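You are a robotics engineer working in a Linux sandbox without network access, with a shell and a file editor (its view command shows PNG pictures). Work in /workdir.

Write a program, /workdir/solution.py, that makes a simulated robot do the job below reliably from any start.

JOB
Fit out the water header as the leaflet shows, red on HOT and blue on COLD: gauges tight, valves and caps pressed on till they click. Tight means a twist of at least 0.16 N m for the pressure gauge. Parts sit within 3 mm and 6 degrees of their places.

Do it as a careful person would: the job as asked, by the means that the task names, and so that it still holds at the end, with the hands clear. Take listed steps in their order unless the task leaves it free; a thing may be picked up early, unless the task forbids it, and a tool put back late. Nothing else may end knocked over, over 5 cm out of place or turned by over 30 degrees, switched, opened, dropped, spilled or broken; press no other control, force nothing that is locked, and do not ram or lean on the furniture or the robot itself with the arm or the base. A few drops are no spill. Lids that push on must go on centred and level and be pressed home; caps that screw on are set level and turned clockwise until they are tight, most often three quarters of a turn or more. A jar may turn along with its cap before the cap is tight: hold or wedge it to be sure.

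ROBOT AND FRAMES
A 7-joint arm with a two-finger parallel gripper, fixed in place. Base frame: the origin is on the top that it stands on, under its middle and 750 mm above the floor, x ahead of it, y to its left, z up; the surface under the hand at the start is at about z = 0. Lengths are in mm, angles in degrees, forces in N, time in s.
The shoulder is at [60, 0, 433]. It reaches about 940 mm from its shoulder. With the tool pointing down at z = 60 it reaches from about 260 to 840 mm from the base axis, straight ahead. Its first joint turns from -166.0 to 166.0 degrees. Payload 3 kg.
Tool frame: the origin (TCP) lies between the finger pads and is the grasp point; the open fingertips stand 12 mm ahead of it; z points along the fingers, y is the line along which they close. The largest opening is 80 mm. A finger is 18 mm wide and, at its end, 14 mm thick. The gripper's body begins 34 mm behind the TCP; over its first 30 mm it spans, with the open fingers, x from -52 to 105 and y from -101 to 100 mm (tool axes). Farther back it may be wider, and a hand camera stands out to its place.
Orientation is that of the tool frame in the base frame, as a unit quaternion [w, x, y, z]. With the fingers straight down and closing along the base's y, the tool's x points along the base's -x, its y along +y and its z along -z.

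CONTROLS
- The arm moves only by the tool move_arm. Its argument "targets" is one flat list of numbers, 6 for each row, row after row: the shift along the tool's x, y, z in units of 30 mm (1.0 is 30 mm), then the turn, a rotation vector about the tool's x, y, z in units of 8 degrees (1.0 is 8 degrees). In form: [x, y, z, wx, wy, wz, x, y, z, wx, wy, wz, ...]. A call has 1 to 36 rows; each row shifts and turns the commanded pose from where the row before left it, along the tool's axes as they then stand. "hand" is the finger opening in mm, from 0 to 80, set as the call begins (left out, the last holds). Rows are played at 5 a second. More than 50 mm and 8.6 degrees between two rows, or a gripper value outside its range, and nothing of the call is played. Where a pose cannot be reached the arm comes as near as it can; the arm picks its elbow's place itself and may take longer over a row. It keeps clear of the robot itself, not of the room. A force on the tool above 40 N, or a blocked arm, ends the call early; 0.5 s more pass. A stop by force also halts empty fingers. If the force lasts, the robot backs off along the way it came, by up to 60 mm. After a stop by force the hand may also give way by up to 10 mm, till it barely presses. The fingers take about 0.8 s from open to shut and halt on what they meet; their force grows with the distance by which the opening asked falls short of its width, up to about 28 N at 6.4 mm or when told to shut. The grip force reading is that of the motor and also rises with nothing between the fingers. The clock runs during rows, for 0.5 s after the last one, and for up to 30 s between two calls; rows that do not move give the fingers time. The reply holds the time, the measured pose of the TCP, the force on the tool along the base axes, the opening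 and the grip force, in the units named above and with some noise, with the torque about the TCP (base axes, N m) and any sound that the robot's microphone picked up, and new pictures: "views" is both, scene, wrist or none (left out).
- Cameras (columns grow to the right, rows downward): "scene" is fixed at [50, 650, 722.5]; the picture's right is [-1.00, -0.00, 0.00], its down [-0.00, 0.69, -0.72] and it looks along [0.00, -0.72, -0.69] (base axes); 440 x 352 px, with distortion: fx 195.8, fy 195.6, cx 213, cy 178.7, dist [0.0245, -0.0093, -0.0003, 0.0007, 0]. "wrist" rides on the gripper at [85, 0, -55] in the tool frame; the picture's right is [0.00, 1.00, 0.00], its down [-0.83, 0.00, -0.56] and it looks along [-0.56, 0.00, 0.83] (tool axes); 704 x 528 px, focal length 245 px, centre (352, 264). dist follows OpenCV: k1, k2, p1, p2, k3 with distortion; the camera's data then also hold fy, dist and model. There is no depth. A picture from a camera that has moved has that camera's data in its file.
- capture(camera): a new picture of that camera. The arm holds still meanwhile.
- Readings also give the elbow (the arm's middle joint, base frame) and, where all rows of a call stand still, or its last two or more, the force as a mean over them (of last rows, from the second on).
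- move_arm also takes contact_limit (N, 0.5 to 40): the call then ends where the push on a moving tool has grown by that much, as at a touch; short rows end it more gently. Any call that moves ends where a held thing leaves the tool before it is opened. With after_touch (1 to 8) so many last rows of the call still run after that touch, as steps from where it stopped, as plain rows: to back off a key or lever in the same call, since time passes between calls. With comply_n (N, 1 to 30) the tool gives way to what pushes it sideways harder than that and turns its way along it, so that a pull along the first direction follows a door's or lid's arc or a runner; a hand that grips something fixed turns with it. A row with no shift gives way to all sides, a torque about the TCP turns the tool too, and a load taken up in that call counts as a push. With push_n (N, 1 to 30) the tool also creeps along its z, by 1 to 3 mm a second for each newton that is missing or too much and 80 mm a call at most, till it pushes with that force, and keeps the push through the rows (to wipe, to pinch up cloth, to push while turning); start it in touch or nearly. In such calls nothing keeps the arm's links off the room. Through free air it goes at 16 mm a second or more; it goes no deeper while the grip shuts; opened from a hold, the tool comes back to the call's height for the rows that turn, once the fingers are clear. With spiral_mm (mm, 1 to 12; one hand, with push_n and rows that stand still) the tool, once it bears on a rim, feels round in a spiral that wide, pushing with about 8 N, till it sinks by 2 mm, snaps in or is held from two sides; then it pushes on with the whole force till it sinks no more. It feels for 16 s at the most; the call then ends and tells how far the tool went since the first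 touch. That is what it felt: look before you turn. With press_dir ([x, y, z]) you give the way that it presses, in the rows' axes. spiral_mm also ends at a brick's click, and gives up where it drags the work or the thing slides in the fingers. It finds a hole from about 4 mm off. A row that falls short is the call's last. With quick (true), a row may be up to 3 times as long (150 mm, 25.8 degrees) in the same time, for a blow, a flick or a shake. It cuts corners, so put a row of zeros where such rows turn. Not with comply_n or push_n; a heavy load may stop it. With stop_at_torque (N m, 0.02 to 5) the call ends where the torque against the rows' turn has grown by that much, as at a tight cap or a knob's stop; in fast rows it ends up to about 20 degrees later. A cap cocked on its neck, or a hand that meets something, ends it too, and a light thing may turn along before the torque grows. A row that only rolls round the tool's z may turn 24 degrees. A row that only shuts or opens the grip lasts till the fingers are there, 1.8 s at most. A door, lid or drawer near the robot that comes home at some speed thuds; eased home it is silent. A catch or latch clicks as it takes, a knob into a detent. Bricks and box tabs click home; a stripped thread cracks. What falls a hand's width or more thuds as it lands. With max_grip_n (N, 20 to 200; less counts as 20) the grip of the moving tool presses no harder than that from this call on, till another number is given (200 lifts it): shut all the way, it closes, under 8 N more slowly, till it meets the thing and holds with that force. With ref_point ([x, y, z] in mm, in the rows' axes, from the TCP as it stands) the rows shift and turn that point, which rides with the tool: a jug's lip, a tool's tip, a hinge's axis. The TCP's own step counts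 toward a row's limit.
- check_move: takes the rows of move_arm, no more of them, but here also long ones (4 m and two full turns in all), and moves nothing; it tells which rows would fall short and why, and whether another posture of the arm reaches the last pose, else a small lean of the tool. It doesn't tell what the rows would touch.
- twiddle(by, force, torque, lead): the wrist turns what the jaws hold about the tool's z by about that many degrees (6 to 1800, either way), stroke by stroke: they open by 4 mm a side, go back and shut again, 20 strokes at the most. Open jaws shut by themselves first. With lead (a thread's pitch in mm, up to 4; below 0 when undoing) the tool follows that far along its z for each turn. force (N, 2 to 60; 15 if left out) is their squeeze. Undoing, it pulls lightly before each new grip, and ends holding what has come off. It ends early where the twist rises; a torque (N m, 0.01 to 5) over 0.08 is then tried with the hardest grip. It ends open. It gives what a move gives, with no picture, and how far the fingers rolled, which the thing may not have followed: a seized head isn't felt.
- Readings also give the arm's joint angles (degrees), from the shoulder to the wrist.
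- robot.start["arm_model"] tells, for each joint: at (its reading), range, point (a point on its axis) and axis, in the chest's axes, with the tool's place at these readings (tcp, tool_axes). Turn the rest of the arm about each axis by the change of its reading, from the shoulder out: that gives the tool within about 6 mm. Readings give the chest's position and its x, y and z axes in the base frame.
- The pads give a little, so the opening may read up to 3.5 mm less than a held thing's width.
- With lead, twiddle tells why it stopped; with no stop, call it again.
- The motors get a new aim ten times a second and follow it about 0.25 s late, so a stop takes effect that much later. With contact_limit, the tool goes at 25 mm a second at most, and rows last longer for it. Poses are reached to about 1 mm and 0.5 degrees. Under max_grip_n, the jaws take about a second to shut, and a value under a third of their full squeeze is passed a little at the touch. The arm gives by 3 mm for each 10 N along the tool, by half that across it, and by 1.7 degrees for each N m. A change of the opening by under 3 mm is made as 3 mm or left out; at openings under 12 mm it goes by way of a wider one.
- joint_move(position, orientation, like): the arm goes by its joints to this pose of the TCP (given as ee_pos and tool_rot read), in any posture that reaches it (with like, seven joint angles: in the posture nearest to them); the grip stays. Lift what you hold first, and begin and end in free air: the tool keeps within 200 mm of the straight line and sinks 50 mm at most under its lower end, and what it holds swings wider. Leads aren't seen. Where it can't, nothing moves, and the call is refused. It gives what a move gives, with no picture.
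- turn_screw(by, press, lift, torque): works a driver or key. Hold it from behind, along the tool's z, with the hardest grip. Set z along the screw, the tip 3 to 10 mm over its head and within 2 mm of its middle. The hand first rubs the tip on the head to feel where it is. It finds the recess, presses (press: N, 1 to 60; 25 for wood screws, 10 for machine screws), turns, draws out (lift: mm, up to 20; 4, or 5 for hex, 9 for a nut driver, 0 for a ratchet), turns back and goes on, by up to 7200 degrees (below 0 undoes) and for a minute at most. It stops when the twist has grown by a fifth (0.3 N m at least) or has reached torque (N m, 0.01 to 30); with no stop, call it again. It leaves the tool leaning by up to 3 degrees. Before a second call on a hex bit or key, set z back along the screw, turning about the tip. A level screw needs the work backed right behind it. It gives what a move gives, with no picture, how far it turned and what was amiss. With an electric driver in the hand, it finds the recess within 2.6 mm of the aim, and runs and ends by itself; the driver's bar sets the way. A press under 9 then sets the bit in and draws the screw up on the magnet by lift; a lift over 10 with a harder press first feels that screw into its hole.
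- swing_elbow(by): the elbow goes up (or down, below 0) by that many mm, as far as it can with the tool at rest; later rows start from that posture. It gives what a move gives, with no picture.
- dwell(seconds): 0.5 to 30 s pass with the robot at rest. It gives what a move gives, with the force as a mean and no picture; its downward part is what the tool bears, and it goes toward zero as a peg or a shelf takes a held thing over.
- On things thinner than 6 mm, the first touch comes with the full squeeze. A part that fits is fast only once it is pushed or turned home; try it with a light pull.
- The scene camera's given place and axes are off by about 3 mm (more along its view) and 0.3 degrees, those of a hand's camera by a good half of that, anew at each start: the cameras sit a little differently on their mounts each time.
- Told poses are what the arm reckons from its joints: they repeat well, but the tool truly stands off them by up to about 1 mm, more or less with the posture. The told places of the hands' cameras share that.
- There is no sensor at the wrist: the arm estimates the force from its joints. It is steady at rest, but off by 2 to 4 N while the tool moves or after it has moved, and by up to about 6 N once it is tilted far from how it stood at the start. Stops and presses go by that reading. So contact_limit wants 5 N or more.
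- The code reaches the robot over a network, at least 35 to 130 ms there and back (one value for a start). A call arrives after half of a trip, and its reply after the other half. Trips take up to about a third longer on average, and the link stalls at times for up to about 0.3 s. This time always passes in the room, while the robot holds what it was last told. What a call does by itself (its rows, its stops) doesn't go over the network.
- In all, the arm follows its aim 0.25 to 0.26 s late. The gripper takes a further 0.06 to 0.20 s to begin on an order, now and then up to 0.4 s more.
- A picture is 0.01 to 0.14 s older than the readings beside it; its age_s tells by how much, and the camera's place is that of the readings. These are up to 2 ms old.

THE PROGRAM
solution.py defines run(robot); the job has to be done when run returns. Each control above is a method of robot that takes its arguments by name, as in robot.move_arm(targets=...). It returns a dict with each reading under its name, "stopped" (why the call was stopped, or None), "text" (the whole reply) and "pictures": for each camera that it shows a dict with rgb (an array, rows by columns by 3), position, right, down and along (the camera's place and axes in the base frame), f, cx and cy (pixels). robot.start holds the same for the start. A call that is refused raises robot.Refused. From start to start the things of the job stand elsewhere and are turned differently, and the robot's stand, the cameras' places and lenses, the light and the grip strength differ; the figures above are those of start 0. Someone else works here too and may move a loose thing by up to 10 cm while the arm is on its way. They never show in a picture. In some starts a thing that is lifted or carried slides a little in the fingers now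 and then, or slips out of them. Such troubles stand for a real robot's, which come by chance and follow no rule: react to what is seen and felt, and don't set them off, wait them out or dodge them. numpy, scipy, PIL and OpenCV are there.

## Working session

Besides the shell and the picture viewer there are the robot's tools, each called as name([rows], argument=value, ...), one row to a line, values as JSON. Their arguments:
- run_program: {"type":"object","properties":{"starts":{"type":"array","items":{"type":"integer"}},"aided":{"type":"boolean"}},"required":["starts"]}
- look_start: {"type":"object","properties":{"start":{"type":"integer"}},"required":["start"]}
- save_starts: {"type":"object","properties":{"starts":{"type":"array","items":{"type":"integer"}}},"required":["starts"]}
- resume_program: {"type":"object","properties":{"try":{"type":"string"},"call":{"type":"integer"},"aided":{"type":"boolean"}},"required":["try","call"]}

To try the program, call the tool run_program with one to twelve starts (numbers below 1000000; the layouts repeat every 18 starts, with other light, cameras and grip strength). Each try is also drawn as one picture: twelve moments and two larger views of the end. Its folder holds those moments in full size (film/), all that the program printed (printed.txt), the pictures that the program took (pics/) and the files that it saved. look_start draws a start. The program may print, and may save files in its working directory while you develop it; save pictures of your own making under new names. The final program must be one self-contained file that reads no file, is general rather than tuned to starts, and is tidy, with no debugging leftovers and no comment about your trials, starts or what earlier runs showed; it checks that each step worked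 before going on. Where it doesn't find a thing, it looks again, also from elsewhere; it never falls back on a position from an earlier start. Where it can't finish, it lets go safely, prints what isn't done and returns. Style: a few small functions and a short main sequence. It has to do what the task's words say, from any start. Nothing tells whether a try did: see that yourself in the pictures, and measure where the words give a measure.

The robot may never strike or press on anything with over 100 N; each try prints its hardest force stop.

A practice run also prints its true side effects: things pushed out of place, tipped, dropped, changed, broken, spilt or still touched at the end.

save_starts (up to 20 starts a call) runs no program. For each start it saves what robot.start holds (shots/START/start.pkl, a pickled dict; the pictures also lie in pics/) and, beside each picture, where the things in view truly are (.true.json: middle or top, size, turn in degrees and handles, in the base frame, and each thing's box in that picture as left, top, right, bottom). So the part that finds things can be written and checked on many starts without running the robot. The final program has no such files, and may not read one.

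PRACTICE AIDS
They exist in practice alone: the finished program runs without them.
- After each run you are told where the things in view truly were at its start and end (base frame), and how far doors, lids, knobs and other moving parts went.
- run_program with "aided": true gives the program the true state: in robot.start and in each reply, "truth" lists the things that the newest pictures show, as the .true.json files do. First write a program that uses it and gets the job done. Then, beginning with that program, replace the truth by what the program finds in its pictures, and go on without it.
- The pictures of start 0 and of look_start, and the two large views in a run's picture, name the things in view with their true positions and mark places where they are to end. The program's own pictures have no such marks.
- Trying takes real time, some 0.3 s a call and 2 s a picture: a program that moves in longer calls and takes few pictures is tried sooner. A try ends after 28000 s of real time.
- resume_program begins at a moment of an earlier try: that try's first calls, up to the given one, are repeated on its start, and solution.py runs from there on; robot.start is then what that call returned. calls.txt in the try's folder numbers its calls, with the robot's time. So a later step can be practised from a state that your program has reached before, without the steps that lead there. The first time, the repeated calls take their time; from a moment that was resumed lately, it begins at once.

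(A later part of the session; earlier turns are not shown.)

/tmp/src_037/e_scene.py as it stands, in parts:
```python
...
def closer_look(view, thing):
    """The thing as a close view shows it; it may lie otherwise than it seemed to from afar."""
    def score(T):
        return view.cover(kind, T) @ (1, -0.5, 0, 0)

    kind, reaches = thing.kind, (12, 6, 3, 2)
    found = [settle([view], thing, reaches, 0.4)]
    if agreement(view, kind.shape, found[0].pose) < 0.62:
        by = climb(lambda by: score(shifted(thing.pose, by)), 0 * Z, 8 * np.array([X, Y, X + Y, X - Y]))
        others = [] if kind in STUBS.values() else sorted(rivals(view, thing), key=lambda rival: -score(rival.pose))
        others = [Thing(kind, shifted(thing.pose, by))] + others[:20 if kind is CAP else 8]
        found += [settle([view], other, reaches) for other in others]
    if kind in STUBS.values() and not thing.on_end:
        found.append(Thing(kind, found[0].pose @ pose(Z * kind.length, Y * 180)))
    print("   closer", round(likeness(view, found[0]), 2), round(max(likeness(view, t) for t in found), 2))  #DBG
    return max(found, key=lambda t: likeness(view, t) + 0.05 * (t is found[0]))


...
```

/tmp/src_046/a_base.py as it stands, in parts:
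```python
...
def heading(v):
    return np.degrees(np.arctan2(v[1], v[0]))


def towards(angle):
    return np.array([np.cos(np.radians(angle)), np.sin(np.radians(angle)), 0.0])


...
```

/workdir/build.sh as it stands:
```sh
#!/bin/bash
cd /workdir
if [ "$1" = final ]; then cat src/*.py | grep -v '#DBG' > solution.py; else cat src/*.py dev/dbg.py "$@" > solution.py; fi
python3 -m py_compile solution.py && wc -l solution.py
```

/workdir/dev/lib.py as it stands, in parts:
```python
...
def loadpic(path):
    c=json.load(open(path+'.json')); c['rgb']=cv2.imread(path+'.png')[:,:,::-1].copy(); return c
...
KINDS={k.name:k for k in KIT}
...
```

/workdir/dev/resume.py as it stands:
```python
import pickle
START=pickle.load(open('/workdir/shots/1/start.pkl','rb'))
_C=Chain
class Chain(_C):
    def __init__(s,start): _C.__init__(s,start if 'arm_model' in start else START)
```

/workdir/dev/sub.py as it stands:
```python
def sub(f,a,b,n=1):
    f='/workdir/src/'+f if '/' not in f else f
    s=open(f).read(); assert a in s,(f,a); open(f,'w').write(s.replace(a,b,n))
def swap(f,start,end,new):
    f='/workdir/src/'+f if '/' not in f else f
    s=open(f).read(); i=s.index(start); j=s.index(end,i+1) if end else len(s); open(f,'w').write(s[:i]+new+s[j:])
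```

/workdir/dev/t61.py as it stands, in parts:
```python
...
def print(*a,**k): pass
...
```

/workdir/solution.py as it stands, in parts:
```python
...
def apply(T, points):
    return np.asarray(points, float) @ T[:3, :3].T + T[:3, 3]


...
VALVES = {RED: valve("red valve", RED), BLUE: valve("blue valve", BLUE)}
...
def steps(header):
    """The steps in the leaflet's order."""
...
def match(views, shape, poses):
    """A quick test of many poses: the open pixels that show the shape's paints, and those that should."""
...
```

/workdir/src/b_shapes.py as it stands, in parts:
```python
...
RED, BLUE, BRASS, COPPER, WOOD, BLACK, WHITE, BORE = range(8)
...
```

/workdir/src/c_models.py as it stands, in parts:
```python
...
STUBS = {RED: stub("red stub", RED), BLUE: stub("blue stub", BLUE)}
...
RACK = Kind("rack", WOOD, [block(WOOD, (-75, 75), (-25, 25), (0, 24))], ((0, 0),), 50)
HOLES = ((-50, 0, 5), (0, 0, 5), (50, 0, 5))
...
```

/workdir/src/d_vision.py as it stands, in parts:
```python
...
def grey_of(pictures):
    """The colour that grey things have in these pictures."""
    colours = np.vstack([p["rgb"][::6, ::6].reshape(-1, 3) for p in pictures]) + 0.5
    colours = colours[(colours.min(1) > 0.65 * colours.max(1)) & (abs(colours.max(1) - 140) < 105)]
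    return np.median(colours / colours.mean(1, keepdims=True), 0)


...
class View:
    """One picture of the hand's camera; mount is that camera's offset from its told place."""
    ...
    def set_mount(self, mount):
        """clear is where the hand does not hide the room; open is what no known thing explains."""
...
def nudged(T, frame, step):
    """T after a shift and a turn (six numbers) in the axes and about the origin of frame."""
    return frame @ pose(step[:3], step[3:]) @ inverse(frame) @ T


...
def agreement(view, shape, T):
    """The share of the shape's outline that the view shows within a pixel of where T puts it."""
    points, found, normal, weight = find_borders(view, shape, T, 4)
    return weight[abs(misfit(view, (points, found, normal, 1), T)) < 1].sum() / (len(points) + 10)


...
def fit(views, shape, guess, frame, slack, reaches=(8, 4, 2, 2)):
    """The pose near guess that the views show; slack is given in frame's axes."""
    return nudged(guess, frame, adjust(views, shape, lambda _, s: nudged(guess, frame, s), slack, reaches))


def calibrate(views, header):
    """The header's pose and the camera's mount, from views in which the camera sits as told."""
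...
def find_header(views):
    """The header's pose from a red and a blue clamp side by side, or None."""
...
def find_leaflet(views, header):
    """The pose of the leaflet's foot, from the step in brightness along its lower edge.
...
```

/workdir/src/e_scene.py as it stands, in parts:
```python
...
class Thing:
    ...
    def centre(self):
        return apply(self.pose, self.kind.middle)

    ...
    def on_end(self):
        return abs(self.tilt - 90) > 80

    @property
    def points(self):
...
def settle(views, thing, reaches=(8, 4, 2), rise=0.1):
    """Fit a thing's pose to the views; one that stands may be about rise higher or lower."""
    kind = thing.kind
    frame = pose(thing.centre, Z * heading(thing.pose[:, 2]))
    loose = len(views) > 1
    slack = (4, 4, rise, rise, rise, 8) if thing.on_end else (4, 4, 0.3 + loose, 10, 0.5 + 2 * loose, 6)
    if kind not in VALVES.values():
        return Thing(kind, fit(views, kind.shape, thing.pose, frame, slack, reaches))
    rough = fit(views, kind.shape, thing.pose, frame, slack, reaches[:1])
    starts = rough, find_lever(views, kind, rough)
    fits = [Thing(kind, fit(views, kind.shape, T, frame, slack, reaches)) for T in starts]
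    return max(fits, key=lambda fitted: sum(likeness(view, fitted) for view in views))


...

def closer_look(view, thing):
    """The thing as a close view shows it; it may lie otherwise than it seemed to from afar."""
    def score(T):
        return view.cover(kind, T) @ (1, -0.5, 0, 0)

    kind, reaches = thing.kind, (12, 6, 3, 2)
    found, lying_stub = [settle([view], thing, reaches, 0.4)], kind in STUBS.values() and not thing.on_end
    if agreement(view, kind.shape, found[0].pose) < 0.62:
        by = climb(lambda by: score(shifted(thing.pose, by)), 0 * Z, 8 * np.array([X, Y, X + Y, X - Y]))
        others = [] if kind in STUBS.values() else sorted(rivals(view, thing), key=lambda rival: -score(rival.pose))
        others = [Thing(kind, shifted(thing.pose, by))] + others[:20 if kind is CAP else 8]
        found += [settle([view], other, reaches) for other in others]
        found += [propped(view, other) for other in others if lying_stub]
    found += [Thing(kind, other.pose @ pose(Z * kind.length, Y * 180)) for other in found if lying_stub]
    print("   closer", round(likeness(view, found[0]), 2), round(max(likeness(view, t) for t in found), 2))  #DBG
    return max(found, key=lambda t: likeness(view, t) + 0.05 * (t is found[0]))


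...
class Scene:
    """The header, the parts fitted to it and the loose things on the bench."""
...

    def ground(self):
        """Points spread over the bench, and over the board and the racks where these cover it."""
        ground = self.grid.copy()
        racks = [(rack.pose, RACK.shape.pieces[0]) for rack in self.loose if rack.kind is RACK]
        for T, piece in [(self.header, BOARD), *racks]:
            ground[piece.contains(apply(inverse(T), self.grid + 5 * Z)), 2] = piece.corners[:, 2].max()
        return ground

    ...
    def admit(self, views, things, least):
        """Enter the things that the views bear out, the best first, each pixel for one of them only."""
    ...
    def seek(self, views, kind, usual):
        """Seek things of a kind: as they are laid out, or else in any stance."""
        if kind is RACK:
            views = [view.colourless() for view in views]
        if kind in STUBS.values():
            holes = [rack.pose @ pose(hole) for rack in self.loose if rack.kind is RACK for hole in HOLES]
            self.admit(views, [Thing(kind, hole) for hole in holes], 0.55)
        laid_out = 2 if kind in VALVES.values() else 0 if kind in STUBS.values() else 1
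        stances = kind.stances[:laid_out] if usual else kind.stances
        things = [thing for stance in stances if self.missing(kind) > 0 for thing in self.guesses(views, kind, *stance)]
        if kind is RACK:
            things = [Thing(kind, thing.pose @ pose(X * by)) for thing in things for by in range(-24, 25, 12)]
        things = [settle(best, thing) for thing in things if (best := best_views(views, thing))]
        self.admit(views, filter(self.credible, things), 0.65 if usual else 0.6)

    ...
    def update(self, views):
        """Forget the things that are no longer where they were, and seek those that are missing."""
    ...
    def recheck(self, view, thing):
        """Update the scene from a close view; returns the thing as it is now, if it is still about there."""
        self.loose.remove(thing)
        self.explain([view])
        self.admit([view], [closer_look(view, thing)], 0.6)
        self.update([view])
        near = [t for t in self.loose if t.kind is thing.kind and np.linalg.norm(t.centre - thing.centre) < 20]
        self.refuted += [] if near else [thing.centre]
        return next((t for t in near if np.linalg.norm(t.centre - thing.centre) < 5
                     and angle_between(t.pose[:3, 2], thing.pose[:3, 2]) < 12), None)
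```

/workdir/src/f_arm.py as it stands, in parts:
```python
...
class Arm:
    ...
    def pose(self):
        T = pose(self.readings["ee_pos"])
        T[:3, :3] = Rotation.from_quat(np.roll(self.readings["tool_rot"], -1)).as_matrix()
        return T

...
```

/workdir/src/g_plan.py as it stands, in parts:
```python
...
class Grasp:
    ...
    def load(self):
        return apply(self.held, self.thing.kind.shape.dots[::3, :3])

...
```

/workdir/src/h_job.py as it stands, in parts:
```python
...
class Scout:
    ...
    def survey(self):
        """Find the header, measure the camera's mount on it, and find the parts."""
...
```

View /workdir/view/a.png

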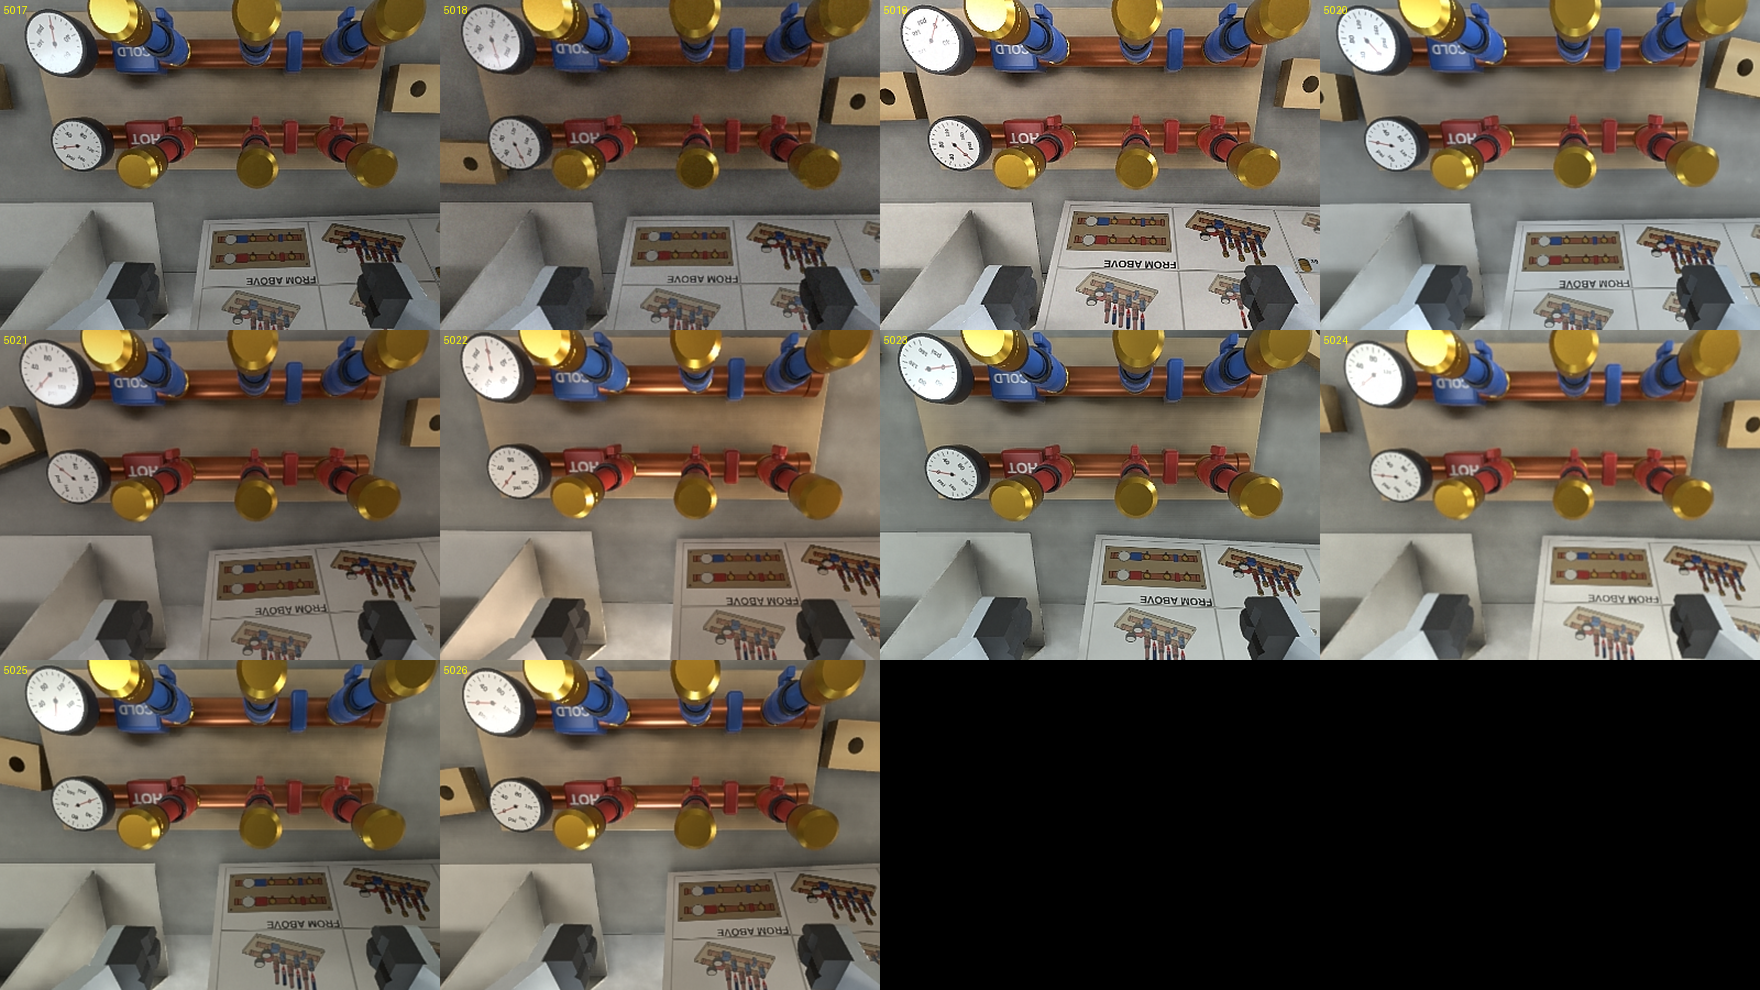

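```bash
cd /workdir; python3 - <<'E'
import re,glob,json
from PIL import Image, ImageDraw
d='runs/048_start5026'
fs=sorted(glob.glob(d+'/pics/*wrist.png'),key=lambda f:int(re.findall(r'(\d+)_wrist',f)[0]))
print(len(fs)); print(json.load(open(fs[5][:-4]+'.json')))
import numpy as np
for i,f in enumerate(fs):
    j=json.load(open(f[:-4]+'.json'))
    if 68<i<112: print(i,f.split('/')[-1],np.round(j['position']))
E
```

```text
156
{'position': [410.2, 151.2, 475.3], 'right': [-0.3961, 0.9182, 0.0001], 'down': [0.8668, 0.3739, 0.3301], 'along': [0.303, 0.1309, -0.944], 'f': 245.1, 'cx': 352.0, 'cy': 264.0, 'age_s': 0.022}
69 530_wrist.png [ 455. -100.  173.]
70 540_wrist.png [488. -43. 197.]
71 553_wrist.png [488. -43. 211.]
72 558_wrist.png [308. 220. 198.]
73 568_wrist.png [341. 162. 339.]
74 573_wrist.png [412. 284. 198.]
75 584_wrist.png [276. 237. 339.]
76 590_wrist.png [412. 283. 198.]
77 601_wrist.png [442. 120. 258.]
78 609_wrist.png [441. 120. 268.]
79 613_wrist.png [431. 204. 198.]
80 626_wrist.png [496.  65. 258.]
81 634_wrist.png [495.  66. 267.]
82 638_wrist.png [387. 202. 197.]
83 642_wrist.png [308. 220. 198.]
84 647_wrist.png [414. 211. 203.]
85 652_wrist.png [352. 171. 339.]
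86 658_wrist.png [323. 262. 198.]
87 663_wrist.png [340. 162. 339.]
88 669_wrist.png [440. 341. 113.]
89 675_wrist.png [301.  40. 136.]
90 680_wrist.png [410. 164. 193.]
91 684_wrist.png [356. 196. 339.]
92 689_wrist.png [463. 166. 198.]
93 693_wrist.png [408. 194. 159.]
94 699_wrist.png [324. 189. 339.]
95 701_wrist.png [348. 170. 339.]
96 705_wrist.png [284.  65. 339.]
97 709_wrist.png [388. 204. 181.]
98 714_wrist.png [352. 185. 340.]
99 719_wrist.png [356. 290. 198.]
100 724_wrist.png [340. 162. 339.]
101 726_wrist.png [349. 170. 339.]
102 730_wrist.png [409. 130. 198.]
103 738_wrist.png [428. 154. 218.]
104 748_wrist.png [481. 216. 198.]
105 755_wrist.png [357. 239. 206.]
106 760_wrist.png [314. 181. 340.]
107 762_wrist.png [348. 170. 339.]
108 765_wrist.png [285.  64. 339.]
109 769_wrist.png [390. 205. 136.]
110 774_wrist.png [360. 203. 339.]
111 776_wrist.png [348. 170. 340.]
```

View /workdir/runs/048_start5026/film.png

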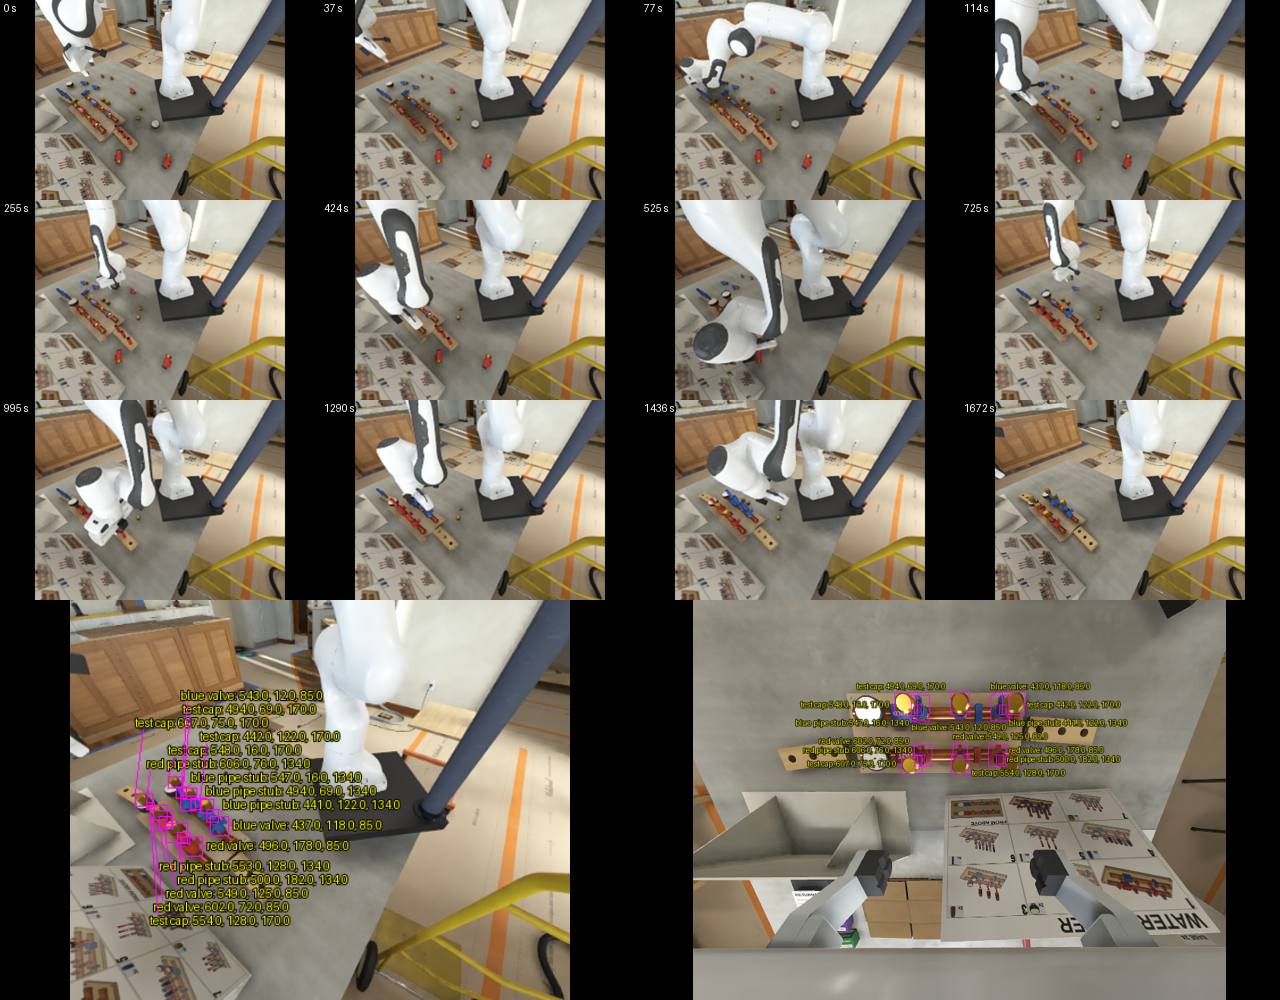

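```bash
cd /workdir; python3 - <<'E'
import re,glob,json
from PIL import Image, ImageDraw
d='runs/048_start5026'
fs=sorted(glob.glob(d+'/pics/*wrist.png'),key=lambda f:int(re.findall(r'(\d+)_wrist',f)[0]))
ids=[72,73,75,82,84,85,86,87,88,90,91,93,94,97,99,102,104,105,109,112]
W=Image.new('RGB',(5*380,4*285))
for k,i in enumerate(ids):
    im=Image.open(fs[i]).crop((112,40,592,400)).resize((380,285),Image.LANCZOS)
    ImageDraw.Draw(im).text((4,4),str(i),fill='yellow'); W.paste(im,(380*(k%5),285*(k//5)))
W.save('view/a.png')
E
```

```text
(no output)
```

View /workdir/view/a.png

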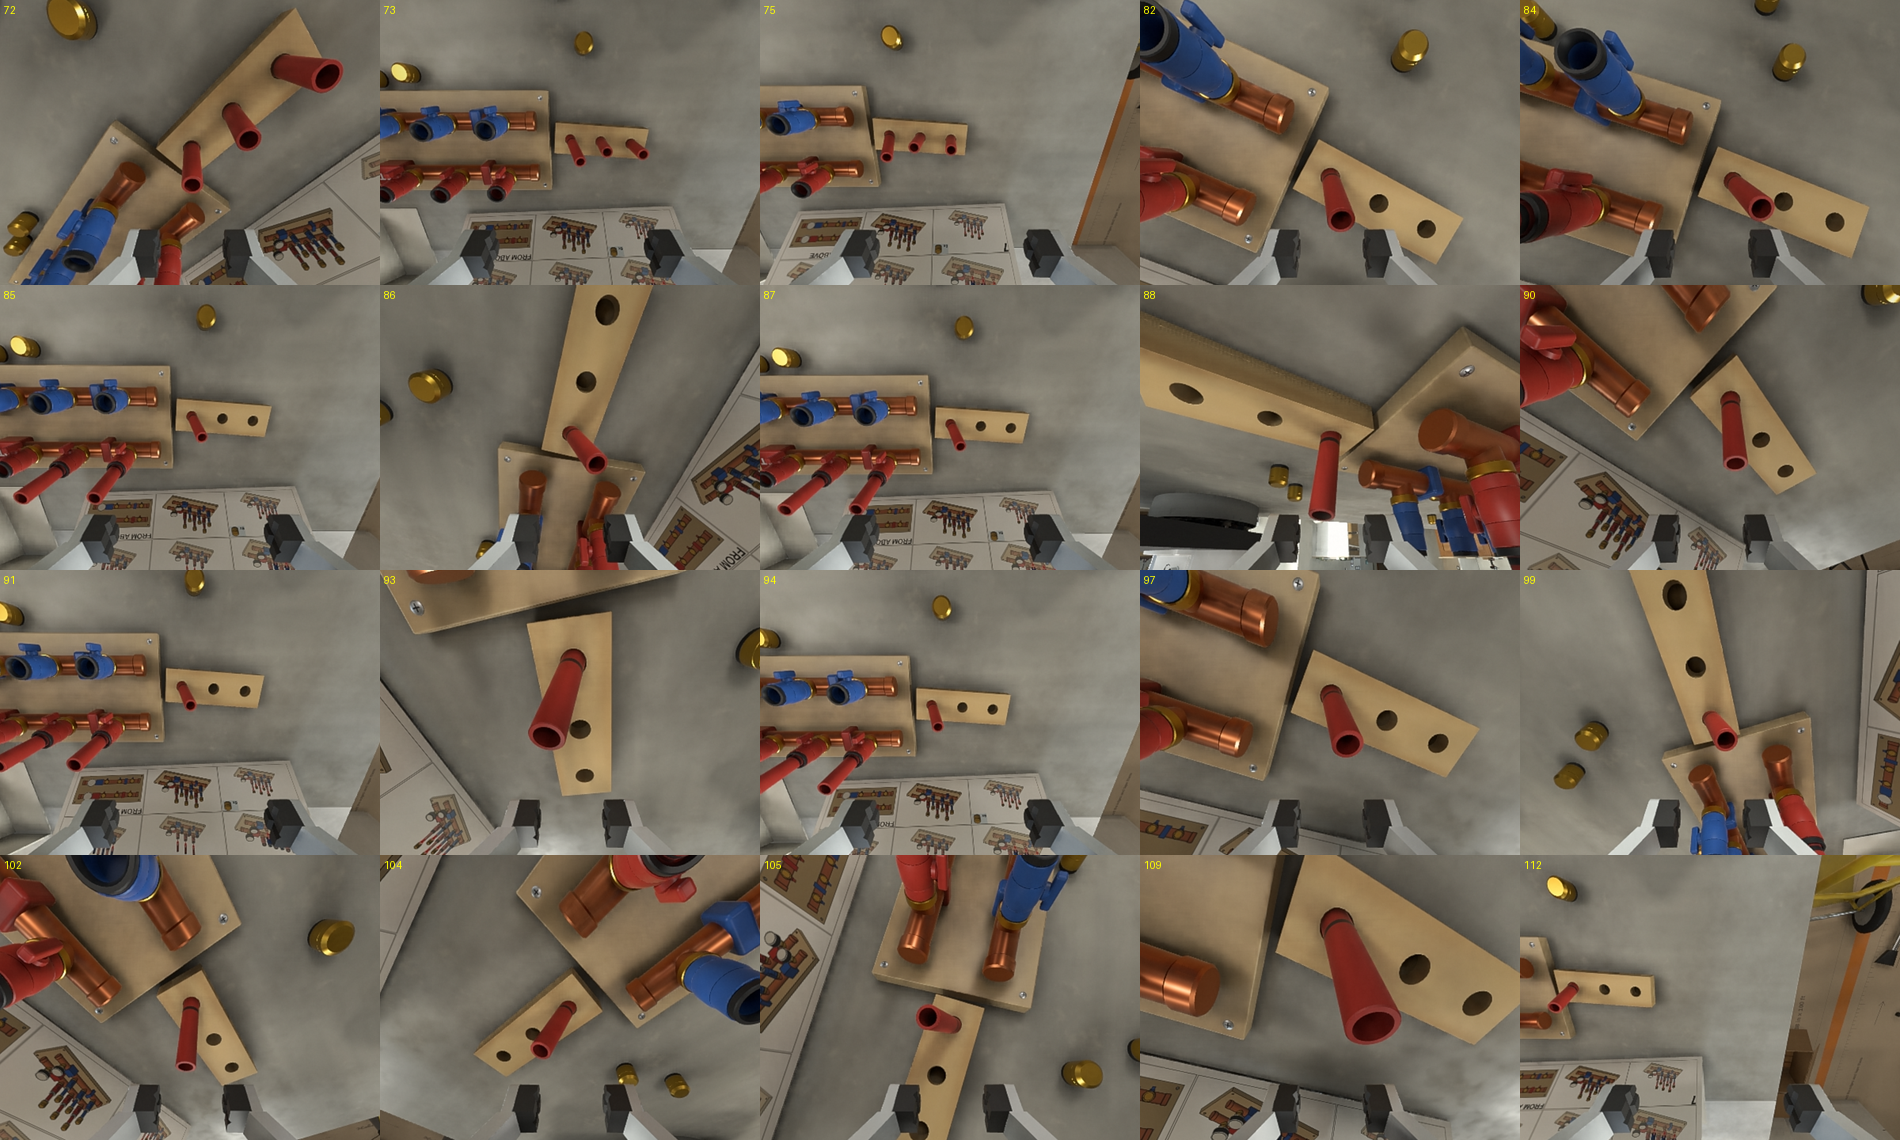

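```bash
cd /workdir; cat dev/lib.py; cat > dev/t99.py <<'E'
exec(open('/workdir/dev/lib.py').read())
import re,io,contextlib
d='/workdir/runs/048_start5026'
fs=sorted(glob.glob(d+'/pics/*wrist.png'),key=lambda f:int(re.findall(r'(\d+)_wrist',f)[0]))
pics=[loadpic(f) for f in fs[:16]]
for i,p in enumerate(pics): print(i,np.round(p['position']))
E
OMP_NUM_THREADS=1 python3 dev/t99.py
```

```text
import sys,glob,json,os
src=''.join(open(f).read() for f in sorted(glob.glob('/workdir/src/*.py')))
exec(compile(src,'allsrc','exec'))
np.set_printoptions(precision=2,suppress=True,linewidth=160)
def loadpic(path):
    c=json.load(open(path+'.json')); c['rgb']=cv2.imread(path+'.png')[:,:,::-1].copy(); return c
def pics(run):
    return [f[:-4] for f in sorted(glob.glob(f'/workdir/runs/{run}/pics/*wrist.png'),key=lambda f:int(os.path.basename(f).split('_')[0]))]
def overlay(view,items,sc=2,crop=None,found=False,gain=1.2):
    im=cv2.resize(np.clip(view.rgb[:,:,::-1]*255*gain,0,255).astype(np.uint8),None,fx=sc,fy=sc,interpolation=cv2.INTER_CUBIC)
    for shape,T in items:
        pts,out,a,b=shape.outline(apply(inverse(T),view.camera[:3,3]),view.focal)
        for p in view.project(apply(T,pts)):
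            if abs(p).max()<2000: cv2.circle(im,tuple((((p+.5)*sc-.5)*16).astype(int)),8,(0,255,0),-1,cv2.LINE_AA,4)
        if found:
            P,q,n,w=find_borders(view,shape,T,3)
            for p in q[w>.3]: cv2.circle(im,tuple((((p+.5)*sc-.5)*16).astype(int)),8,(255,0,255),-1,cv2.LINE_AA,4)
    if crop: im=im[int(crop[1]*sc):int(crop[3]*sc),int(crop[0]*sc):int(crop[2]*sc)]
    return im
def grid(ims,nc,name='a'):
    ims=list(ims)
    while len(ims)%nc: ims.append(ims[0]*0)
    cv2.imwrite(f'/workdir/view/{name}.png',np.vstack([np.hstack(ims[i:i+nc]) for i in range(0,len(ims),nc)]))
def runof(n): return f'009_start{n}' if n<9 else f'010_start{n}'
def views(n,sel=slice(None)):
    P=[loadpic(p) for p in pics(runof(n))]; g=grey_of(P[1:7]); return [View(p,80,g) for p in P[sel]]
HPOS={0:(418.13,134.39,44.86),1:(452.95,169.27,44.95),2:(312.53,313.02,45.02),3:(200.05,441.2,90),4:(522.45,100.5,45.11),5:(420.83,134.5,44.92),6:(415.75,205.48,45.17),7:(438.76,-250,0),8:(438.88,98.12,0),9:(441.65,-199.56,.19),10:(437.24,98.88,0),11:(454.71,169.43,45),12:(439.88,-99.74,.09),13:(517.67,97.64,44.82),14:(486.81,133.72,45.06),15:(440.51,-150.51,0),16:(380.13,169.5,45.11),17:(441.1,-248.65,.22)}
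def H0(n): x,y,a=HPOS[n]; return pose((x,y,0),Z*(a-90))
import pickle
CAL=pickle.load(open('/workdir/dev/calib.pkl','rb'))
def cviews(n,sel=slice(None)):
    V=views(n,sel)
    for v in V: v.set_mount(CAL[n][1])
    return V
def truth(n):
    out={}
    for f in glob.glob(f'/workdir/shots/{n}/pics/*.true.json'):
        t=json.load(open(f)); t=t['things'] if isinstance(t,dict) else t
        for x in t: out[(x['name'],tuple(x.get('centre',x.get('top',[]))))]=x
    return list(out.values())
def compare(scene,n):
    tr=truth(n); used=set(); out=[]
    for t in scene.loose:
        c=t.centre; best=min(tr,key=lambda x:np.linalg.norm(np.array(x['centre'])-c))
        e=np.linalg.norm(np.array(best['centre'])[:2]-c[:2])
        ok=e<(9 if 'valve' in t.kind.name else 3) and all(w in best['name'] for w in t.kind.name.split())
        if ok and 'valve' in t.kind.name: ok=abs(wrapped(heading(t.pose[:,2])-best['yaw']+90))<6 and abs(t.tilt-90)<10
        elif ok: ok=t.tilt<3
        if ok: used.add(id(best))
        elif e>30 and (t.tilt<1 and t.kind in (GAUGE,CAP) or t.kind is VALVES[BLUE] and abs(t.tilt-90)<5): pass
        elif t.kind is RACK and e<3: pass
        else: out.append(f'{t.kind.name} {c.round()} tilt {t.tilt:.0f}'+(f' (near {best["name"]} {e:.1f})' if e<30 else ''))
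    return out,[(x['name'],x['centre']) for x in tr if id(x) not in used]

def leaflet(n):
    f=f'/workdir/dev/leaf{n}.pkl'
    if not os.path.exists(f): pickle.dump(find_leaflet(cviews(n,slice(1,10)),CAL[n][0]),open(f,'wb'))
    return pickle.load(open(f,'rb'))
KINDS={k.name:k for k in KIT}
def runlog(run):
    P=pickle.load(open(f'/workdir/runs/{run}/pics.pkl','rb')); F=pics(run)[1:]
    for p,f in zip(P,F): p['file']=f
    return P
def viewof(p): return View(loadpic(p['file']),p['gap'],p['grey'],p['mount'])
def sceneof(p,run):
    S=Scene(p['header'],np.eye(4)); S.furniture=pickle.load(open(f'/workdir/runs/{run}/survey.pkl','rb'))[4]
    S.loose=[Thing(KINDS[a],T) for a,T in p['loose']]; S.fitted=[Thing(KINDS[a],T) for a,T in p['fitted']]
    if p['held']: S.held=Thing(KINDS[p['held'][0]],p['held'][3])
    return S
def truth_near(p,kind,c):
    t=[x for x in p['truth'] or [] if all(w in x['name'] for w in kind.name.split())]
    return min(t,key=lambda x:np.linalg.norm(np.array(x['centre'])-c),default=None)Traceback (most recent call last):
  File "/workdir/dev/t99.py", line 5, in <module>
    pics=[loadpic(f) for f in fs[:16]]
          ~~~~~~~^^^
  File "<string>", line 6, in loadpic
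FileNotFoundError: [Errno 2] No such file or directory: '/workdir/runs/048_start5026/pics/000_wrist.png.json'
```

```bash
cd /workdir; cat > dev/t99.py <<'E'
exec(open('/workdir/dev/lib.py').read())
import io,contextlib
fs=pics('048_start5026')
P=[loadpic(f) for f in fs[:16]]
for i,p in enumerate(P): print(i,np.round(p['position']))
g=grey_of(P[2:8]); V=[View(p,80,g) for p in P[2:13]]
H=find_header(V[:6]); H,mount=calibrate(V[:9],H)
for v in V: v.set_mount(mount)
S=Scene(H,find_leaflet(V[:9],H)); S.update(V)
print([(t.kind.name,t.centre.round()) for t in S.loose])
pickle.dump((H,mount,g,[(t.kind.name,t.pose) for t in S.loose],S.furniture),open('/workdir/runs/048_start5026/survey.pkl','wb'))
rack=min((t for t in S.loose if t.kind is RACK),key=lambda t:t.centre[0]); print(rack.pose)
K=STUBS[RED]
for ids in ([82,84],[85,86,87],[88,90,91],[93,94,97,99],[102],[104,105,109]):
    W=[View(loadpic(fs[i]),34,g,mount) for i in ids]
    hole=max((rack.pose@pose(h) for h in HOLES),key=lambda T:T[0,3])
    pv=hole[:3,3]+10*Z
    fits=[fit(W,K.shape,nudged(hole,pose(pv),np.r_[0,0,0,8*towards(a)]),pose(pv),(2,2,1,6,6,.1),(12,6,3,2)) for a in range(0,360,60)]
    T=max(fits,key=lambda T:sum(agreement(v,K.shape,T) for v in W))
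    print(ids,(T-hole)[:3,3],Thing(K,T).tilt,heading(T[:,2]),[round(agreement(v,K.shape,T),2) for v in W])
E
OMP_NUM_THREADS=1 python3 dev/t99.py
```

```text
0 [401.  -4. 349.]
1 [443.  -0. 555.]
2 [ 307. -293.  476.]
3 [ 406. -164.  475.]
4 [442.  -7. 476.]
5 [410. 151. 475.]
6 [316. 282. 475.]
7 [176. 363. 475.]
8 [621.   4. 225.]
9 [501.   3. 225.]
10 [500. 124. 225.]
11 [ 658. -252.  339.]
12 [224. 209. 339.]
13 [ 855. -299.  187.]
14 [ 454. -236.  147.]
15 [ 434. -124.  153.]
   header [115173.98] [171348.25] [524.8   99.62  -3.02]
[('red valve', array([ 325., -123.,   15.])), ('red valve', array([383., 343.,  14.])), ('red valve', array([159., 395.,  14.])), ('blue valve', array([ 690., -160.,   14.])), ('blue valve', array([ 626., -215.,   14.])), ('blue valve', array([ 734., -287.,   14.])), ('cap', array([496., -26.,  14.])), ('cap', array([538., -58.,  14.])), ('cap', array([268.,  59.,  14.])), ('cap', array([285., 135.,  14.])), ('cap', array([ 605., -371.,   14.])), ('cap', array([ 515., -325.,   14.])), ('gauge', array([187., 203.,  19.])), ('gauge', array([ 832., -260.,   19.])), ('rack', array([360., 252.,  12.])), ('rack', array([ 795., -108.,   12.])), ('red stub', array([392., 215.,  45.])), ('red stub', array([360., 252.,  45.])), ('red stub', array([327., 290.,  45.])), ('blue stub', array([755., -78.,  45.])), ('blue stub', array([ 795., -108.,   45.])), ('blue stub', array([ 834., -139.,   45.]))]
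[[ -0.65  -0.76   0.   359.65]
 [  0.76  -0.65  -0.   252.4 ]
 [  0.    -0.     1.    -0.01]
 [  0.     0.     0.     1.  ]]
[82, 84] [ 0.28 -7.23 -2.82] 15.259594721711348 86.19090282288295 [np.float64(0.41), np.float64(0.48)]
[85, 86, 87] [-0.27 -5.95 -1.38] 16.64569229748599 85.91450059748271 [np.float64(0.71), np.float64(0.48), np.float64(0.7)]
[88, 90, 91] [ 0.5  -2.01  2.6 ] 14.325859749031247 88.19855111972322 [np.float64(0.44), np.float64(0.49), np.float64(0.81)]
[93, 94, 97, 99] [-0.16 -6.96 -2.5 ] 16.97128819498613 86.83685238946775 [np.float64(0.47), np.float64(0.7), np.float64(0.43), np.float64(0.57)]
[102] [  0.6  -10.66   1.73] 22.38373591052477 89.31149145148407 [np.float64(0.48)]
[104, 105, 109] [-1.07 -5.7  -3.36] 17.02300060593392 90.07247631927382 [np.float64(0.46), np.float64(0.56), np.float64(0.38)]
```

```bash
cd /workdir; grep capture runs/048_start5026/calls.txt | sed -n '72,84p'; cat > dev/exp_stub.py <<'E'


def run(robot):
    r=robot.capture(camera='wrist')
    for t in r['truth']:
        if 'red pipe' in t['name']: print('T',t)
E
./build.sh dev/resume.py dev/exp_stub.py
```

```text
516 915.7 s capture
526 929.1 s capture
531 937.4 s capture
541 952.4 s capture
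547 961.9 s capture
558 976.8 s capture
566 987.4 s capture
570 993.6 s capture
582 1009.4 s capture
590 1019.8 s capture
594 1024.4 s capture
598 1029.1 s capture
603 1035.7 s capture
1963 solution.py
```

resume_program(try="048_start5026", call=590, aided=true)

```text
start 5026: the program ran to its end; ended at 1020 s after 1 calls; force stops 0; side effects: none; picture: runs/049_start5026/film.png
truly, at the start (base frame, mm): red pipe stub middle [392.0, 214.0, 45.0], turned -49.0 degrees; red pipe stub middle [359.0, 252.0, 45.0], turned -49.0 degrees; red pipe stub middle [326.0, 290.0, 45.0], turned -49.0 degrees; blue pipe stub middle [754.0, -78.0, 45.0], turned -38.0 degrees; blue pipe stub middle [793.0, -109.0, 45.0], turned -38.0 degrees; blue pipe stub middle [833.0, -139.0, 45.0], turned -38.0 degrees; red valve middle [328.0, -121.0, 11.0], turned 24.0 degrees; test cap middle [537.0, -58.0, 14.0], turned 34.0 degrees; red valve middle [154.0, 398.0, 11.0], turned 143.0 degrees; test cap middle [267.0, 58.0, 14.0], turned -7.0 degrees; red valve middle [388.0, 342.0, 11.0], turned 4.0 degrees; test cap middle [285.0, 133.0, 14.0], turned 9.0 degrees; blue valve middle [628.0, -211.0, 11.0], turned 58.0 degrees; test cap middle [495.0, -25.0, 14.0], turned -101.0 degrees; blue valve middle [684.0, -158.0, 11.0], turned 151.0 degrees; test cap middle [603.0, -371.0, 14.0], turned 171.0 degrees
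truly, at the end (base frame, mm): red pipe stub middle [392.0, 223.0, 53.0], turned -41.0 degrees; red pipe stub middle [554.0, 130.0, 134.0], turned -148.0 degrees; red pipe stub middle [501.0, 182.0, 134.0], turned 174.0 degrees; blue pipe stub middle [754.0, -78.0, 45.0], turned -38.0 degrees; blue pipe stub middle [793.0, -109.0, 45.0], turned -38.0 degrees; red valve middle [496.0, 178.0, 85.0], turned -45.0 degrees; test cap middle [537.0, -58.0, 14.0], turned 34.0 degrees; red valve middle [549.0, 125.0, 85.0], turned -45.0 degrees; test cap middle [267.0, 58.0, 14.0], turned -7.0 degrees; red valve middle [603.0, 72.0, 85.0], turned -45.0 degrees; test cap middle [285.0, 133.0, 14.0], turned 9.0 degrees; blue valve middle [437.0, 118.0, 85.0], turned -45.0 degrees; test cap middle [495.0, -25.0, 14.0], turned -101.0 degrees; blue valve middle [543.0, 13.0, 85.0], turned -46.0 degrees; test cap middle [603.0, -371.0, 14.0], turned 171.0 degrees; blue valve middle [490.0, 66.0, 85.0], turned -47.0 degrees
T {'name': 'red pipe stub', 'centre': [392.0, 223.0, 53.0], 'size': [16.0, 16.0, 80.0], 'yaw': -41.0, 'tilt': 16, 'foot_top_z': [11.0, 94.0]}
T {'name': 'red pipe stub', 'centre': [554.0, 130.0, 134.0], 'size': [16.0, 16.0, 80.0], 'yaw': -148.0, 'tilt': 1, 'foot_top_z': [94.0, 174.0]}
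T {'name': 'red pipe stub', 'centre': [501.0, 182.0, 134.0], 'size': [16.0, 16.0, 80.0], 'yaw': 174.0, 'tilt': 1, 'foot_top_z': [94.0, 174.0]}
```

```bash
cd /workdir; cp -r src /tmp/src_048; cp runs/048_start5017/solution.py /tmp/solution_048.py; python3 - <<'E'
exec(open('/workdir/dev/sub.py').read())
sub('src/e_scene.py','''        return abs(self.tilt - 90) > 80

''','''        return abs(self.tilt - 90) > 86

    @property
    def jammed(self):
        """Whether it stands at a slant, as a stub does that has slipped back into its rack."""
        return self.kind in STUBS.values() and 4 <= self.tilt < 35

''')
sub('src/e_scene.py','''    if kind not in VALVES.values():
        return Thing(kind, fit(views, kind.shape, thing.pose, frame, slack, reaches))
''','''    if thing.jammed:
        frame, slack = pose(apply(thing.pose, Z * 6)), (0.3, 0.3, 1.5, 4, 4, 0.1)
    if kind not in VALVES.values():
        return Thing(kind, fit(views, kind.shape, thing.pose, frame, slack, reaches))
''')
sub('src/e_scene.py','''def closer_look(view, thing):
    """The thing as a close view shows it; it may lie otherwise than it seemed to from afar."""
''','''def slanted(views, kind, holes):
    """For each hole over which the views show a stub's paint, the likeliest stub that is jammed in it."""
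    for hole in holes if kind in STUBS.values() else ():
        poses = [hole @ pose(Z * 15, towards(way) * tilt) @ pose(-Z * depth)
                 for way in range(0, 360, 15) for tilt, depth in ((7, 13), (11, 10), (16, 6), (22, 3))]
        shown, due = match(views, kind.shape, poses)
        best = np.argmax(shown - 0.5 * due)
        if shown[best] > 0.5 * due[best] > 20:
            yield Thing(kind, poses[best])


def closer_look(view, thing, holes):
    """The thing as a close view shows it; it may lie otherwise than it seemed to from afar."""
''')
sub('src/e_scene.py','''    found, lying_stub = [settle([view], thing, reaches, 0.4)], kind in STUBS.values() and not thing.on_end
''','''    found = [settle([view], thing, reaches, 0.4)]
    lying_stub = kind in STUBS.values() and not (thing.on_end or thing.jammed)
''')
sub('src/e_scene.py','''        found += [settle([view], other, reaches) for other in others]
''','''        found += [settle([view], other, reaches) for other in [*others, *slanted([view], kind, holes)]]
''')
sub('src/e_scene.py','''    def ground(self):
''','''    def holes(self):
        return [rack.pose @ pose(hole) for rack in self.loose if rack.kind is RACK for hole in HOLES]

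    def ground(self):
''')
sub('src/e_scene.py','''            holes = [rack.pose @ pose(hole) for rack in self.loose if rack.kind is RACK for hole in HOLES]
            self.admit(views, [Thing(kind, hole) for hole in holes], 0.55)
''','''            self.admit(views, [Thing(kind, hole) for hole in self.holes()], 0.55)
''')
sub('src/e_scene.py','''        if kind is RACK:
            things = [Thing(kind, thing.pose @''','''        things += [] if usual else slanted(views, kind, self.holes())
        if kind is RACK:
            things = [Thing(kind, thing.pose @''')
sub('src/e_scene.py','''        self.admit([view], [closer_look(view, thing)], 0.6)
''','''        holes = [hole for hole in self.holes() if np.linalg.norm((hole[:3, 3] - thing.centre)[:2]) < 30]
        self.admit([view], [closer_look(view, thing, holes)], 0.6)
''')
sub('src/e_scene.py','''        return next((t for t in near if np.linalg.norm(t.centre - thing.centre) < 5
''','''        return next((t for t in near if np.linalg.norm(t.centre - thing.centre) < 5 and t.on_end == thing.on_end
''')
E
cat > dev/t100.py <<'E'
exec(open('/workdir/dev/lib.py').read())
import io,contextlib,time
fs=pics('048_start5026'); H,mount,g,loose,_=pickle.load(open('/workdir/runs/048_start5026/survey.pkl','rb'))
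K=STUBS[RED]; st=steps(H)
def scene(with_up):
    S=Scene(H,np.eye(4)); S.fitted=[Thing(s.kind,s.seat) for s in st[:10]]
    S.loose=[Thing(KINDS[a],T) for a,T in loose if a in('cap','rack','blue stub') or with_up and a=='red stub' and T[0,3]>380]
    return S
for i in [82,83,84,85,86,87,88,90,91,92,93,94,95,97,98,99,100,101,102,104,105,109]:
    p=loadpic(fs[i]); gap=80 if p['position'][2]>300 else 34; out=[]
    for with_up in (False,True):
        S=scene(with_up); v=View(p,gap,g,mount); t0=time.time()
        with contextlib.redirect_stdout(io.StringIO()):
            if with_up and gap<80: S.recheck(v,next(t for t in S.loose if t.kind is K))
            else: S.update([v])
        out.append([((t.centre-(392,223,53)).round(1),round(t.tilt),round(heading(t.pose[:,2])),round(float(agreement(View(p,gap,g,mount),K.shape,t.pose)),2)) for t in S.loose if t.kind is K])
    print(i,gap,*out,round(time.time()-t0,1))
E
OMP_NUM_THREADS=1 python3 dev/t100.py | sed 's/array//g'
```

```text
82 34 [(([ 0.4, -8.4, -8. ]), 0, -56, 0.48)] [(([ 0.5, -9.2, -8. ]), 1, 126, 0.72)] 0.1
83 34 [(([1. , 0.5, 0.3]), 16, 85, 0.77)] [(([1. , 0.5, 0.2]), 16, 85, 0.77)] 0.1
84 34 [(([1.3, 0.5, 1.2]), 15, 86, 0.8)] [(([1.3, 0.5, 1.2]), 15, 86, 0.79)] 0.1
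85 80 [(([ 0.4, -8.4, -8. ]), 0, -56, 0.43)] [(([ 0.4, -8.4, -8. ]), 0, -56, 0.43)] 0.1
86 34 [(([0.8, 0.7, 0.8]), 16, 87, 0.77)] [(([0.8, 0.7, 0.8]), 16, 87, 0.77)] 0.2
87 80 [(([ 0.9, -0.1,  0. ]), 14, 88, 0.86)] [(([ 0.4, -8.4, -8. ]), 0, -56, 0.37)] 0.1
88 34 [(([ 0.6, -0.4, -0.6]), 14, 90, 0.71)] [(([ 0.6, -0.4, -0.6]), 14, 90, 0.71)] 0.1
90 34 [(([1.2, 0.6, 0.5]), 16, 87, 0.76)] [(([1.2, 0.5, 0.4]), 16, 87, 0.76)] 0.1
91 80 [(([ 0.4, -8.4, -8. ]), 0, -56, 0.47)] [(([ 0.4, -8.4, -8. ]), 0, -56, 0.47)] 0.0
92 34 [(([0.1, 3.1, 3.6]), 18, 92, 0.48)] [(([-0. ,  3.2,  3.2]), 18, 93, 0.48)] 0.1
93 34 [(([1.1, 0.5, 1.2]), 16, 87, 0.79)] [(([1.1, 0.5, 1.2]), 16, 87, 0.79)] 0.1
94 80 [(([ 0.7, -0.2,  0.8]), 14, 91, 0.83)] [(([ 0.4, -8.4, -8. ]), 0, -56, 0.32)] 0.0
95 80 [(([ 1.1, -0.2,  0.4]), 14, 88, 0.8)] [(([ 0.4, -8.4, -8. ]), 0, -56, 0.39)] 0.0
97 34 [(([1.1, 0.6, 1.3]), 15, 87, 0.75)] [(([ 0.3, -9. , -8. ]), 1, 123, 0.64)] 0.1
98 80 [(([ 0.4, -8.4, -8. ]), 0, -56, 0.41)] [(([ 0.4, -8.4, -8. ]), 0, -56, 0.41)] 0.1
99 34 [(([0.9, 0.7, 0.8]), 16, 86, 0.73)] [(([0.8, 0.7, 0.5]), 16, 85, 0.74)] 0.1
100 80 [(([ 0.8, -0.1, -0. ]), 14, 89, 0.84)] [(([ 0.4, -8.4, -8. ]), 0, -56, 0.34)] 0.0
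101 80 [(([ 0.4, -8.4, -8. ]), 0, -56, 0.41)] [(([ 0.4, -8.4, -8. ]), 0, -56, 0.41)] 0.0
102 34 [(([ 1. ,  1.2, -1. ]), 17, 87, 0.78)] [(([ 1. ,  1.2, -1. ]), 17, 87, 0.78)] 0.1
104 34 [(([-0.4,  1.7, -0.1]), 16, 94, 0.79)] [(([-0.4,  1.7, -0.1]), 16, 94, 0.79)] 0.1
105 34 [(([-0.4,  1.7, -0.6]), 16, 92, 0.73)] [(([-0.4,  1.7, -0.6]), 16, 92, 0.72)] 0.1
109 34 [(([-0.6,  1.2,  0.8]), 16, 92, 0.76)] [(([-0.6,  1.2,  0.8]), 16, 92, 0.77)] 0.2
```

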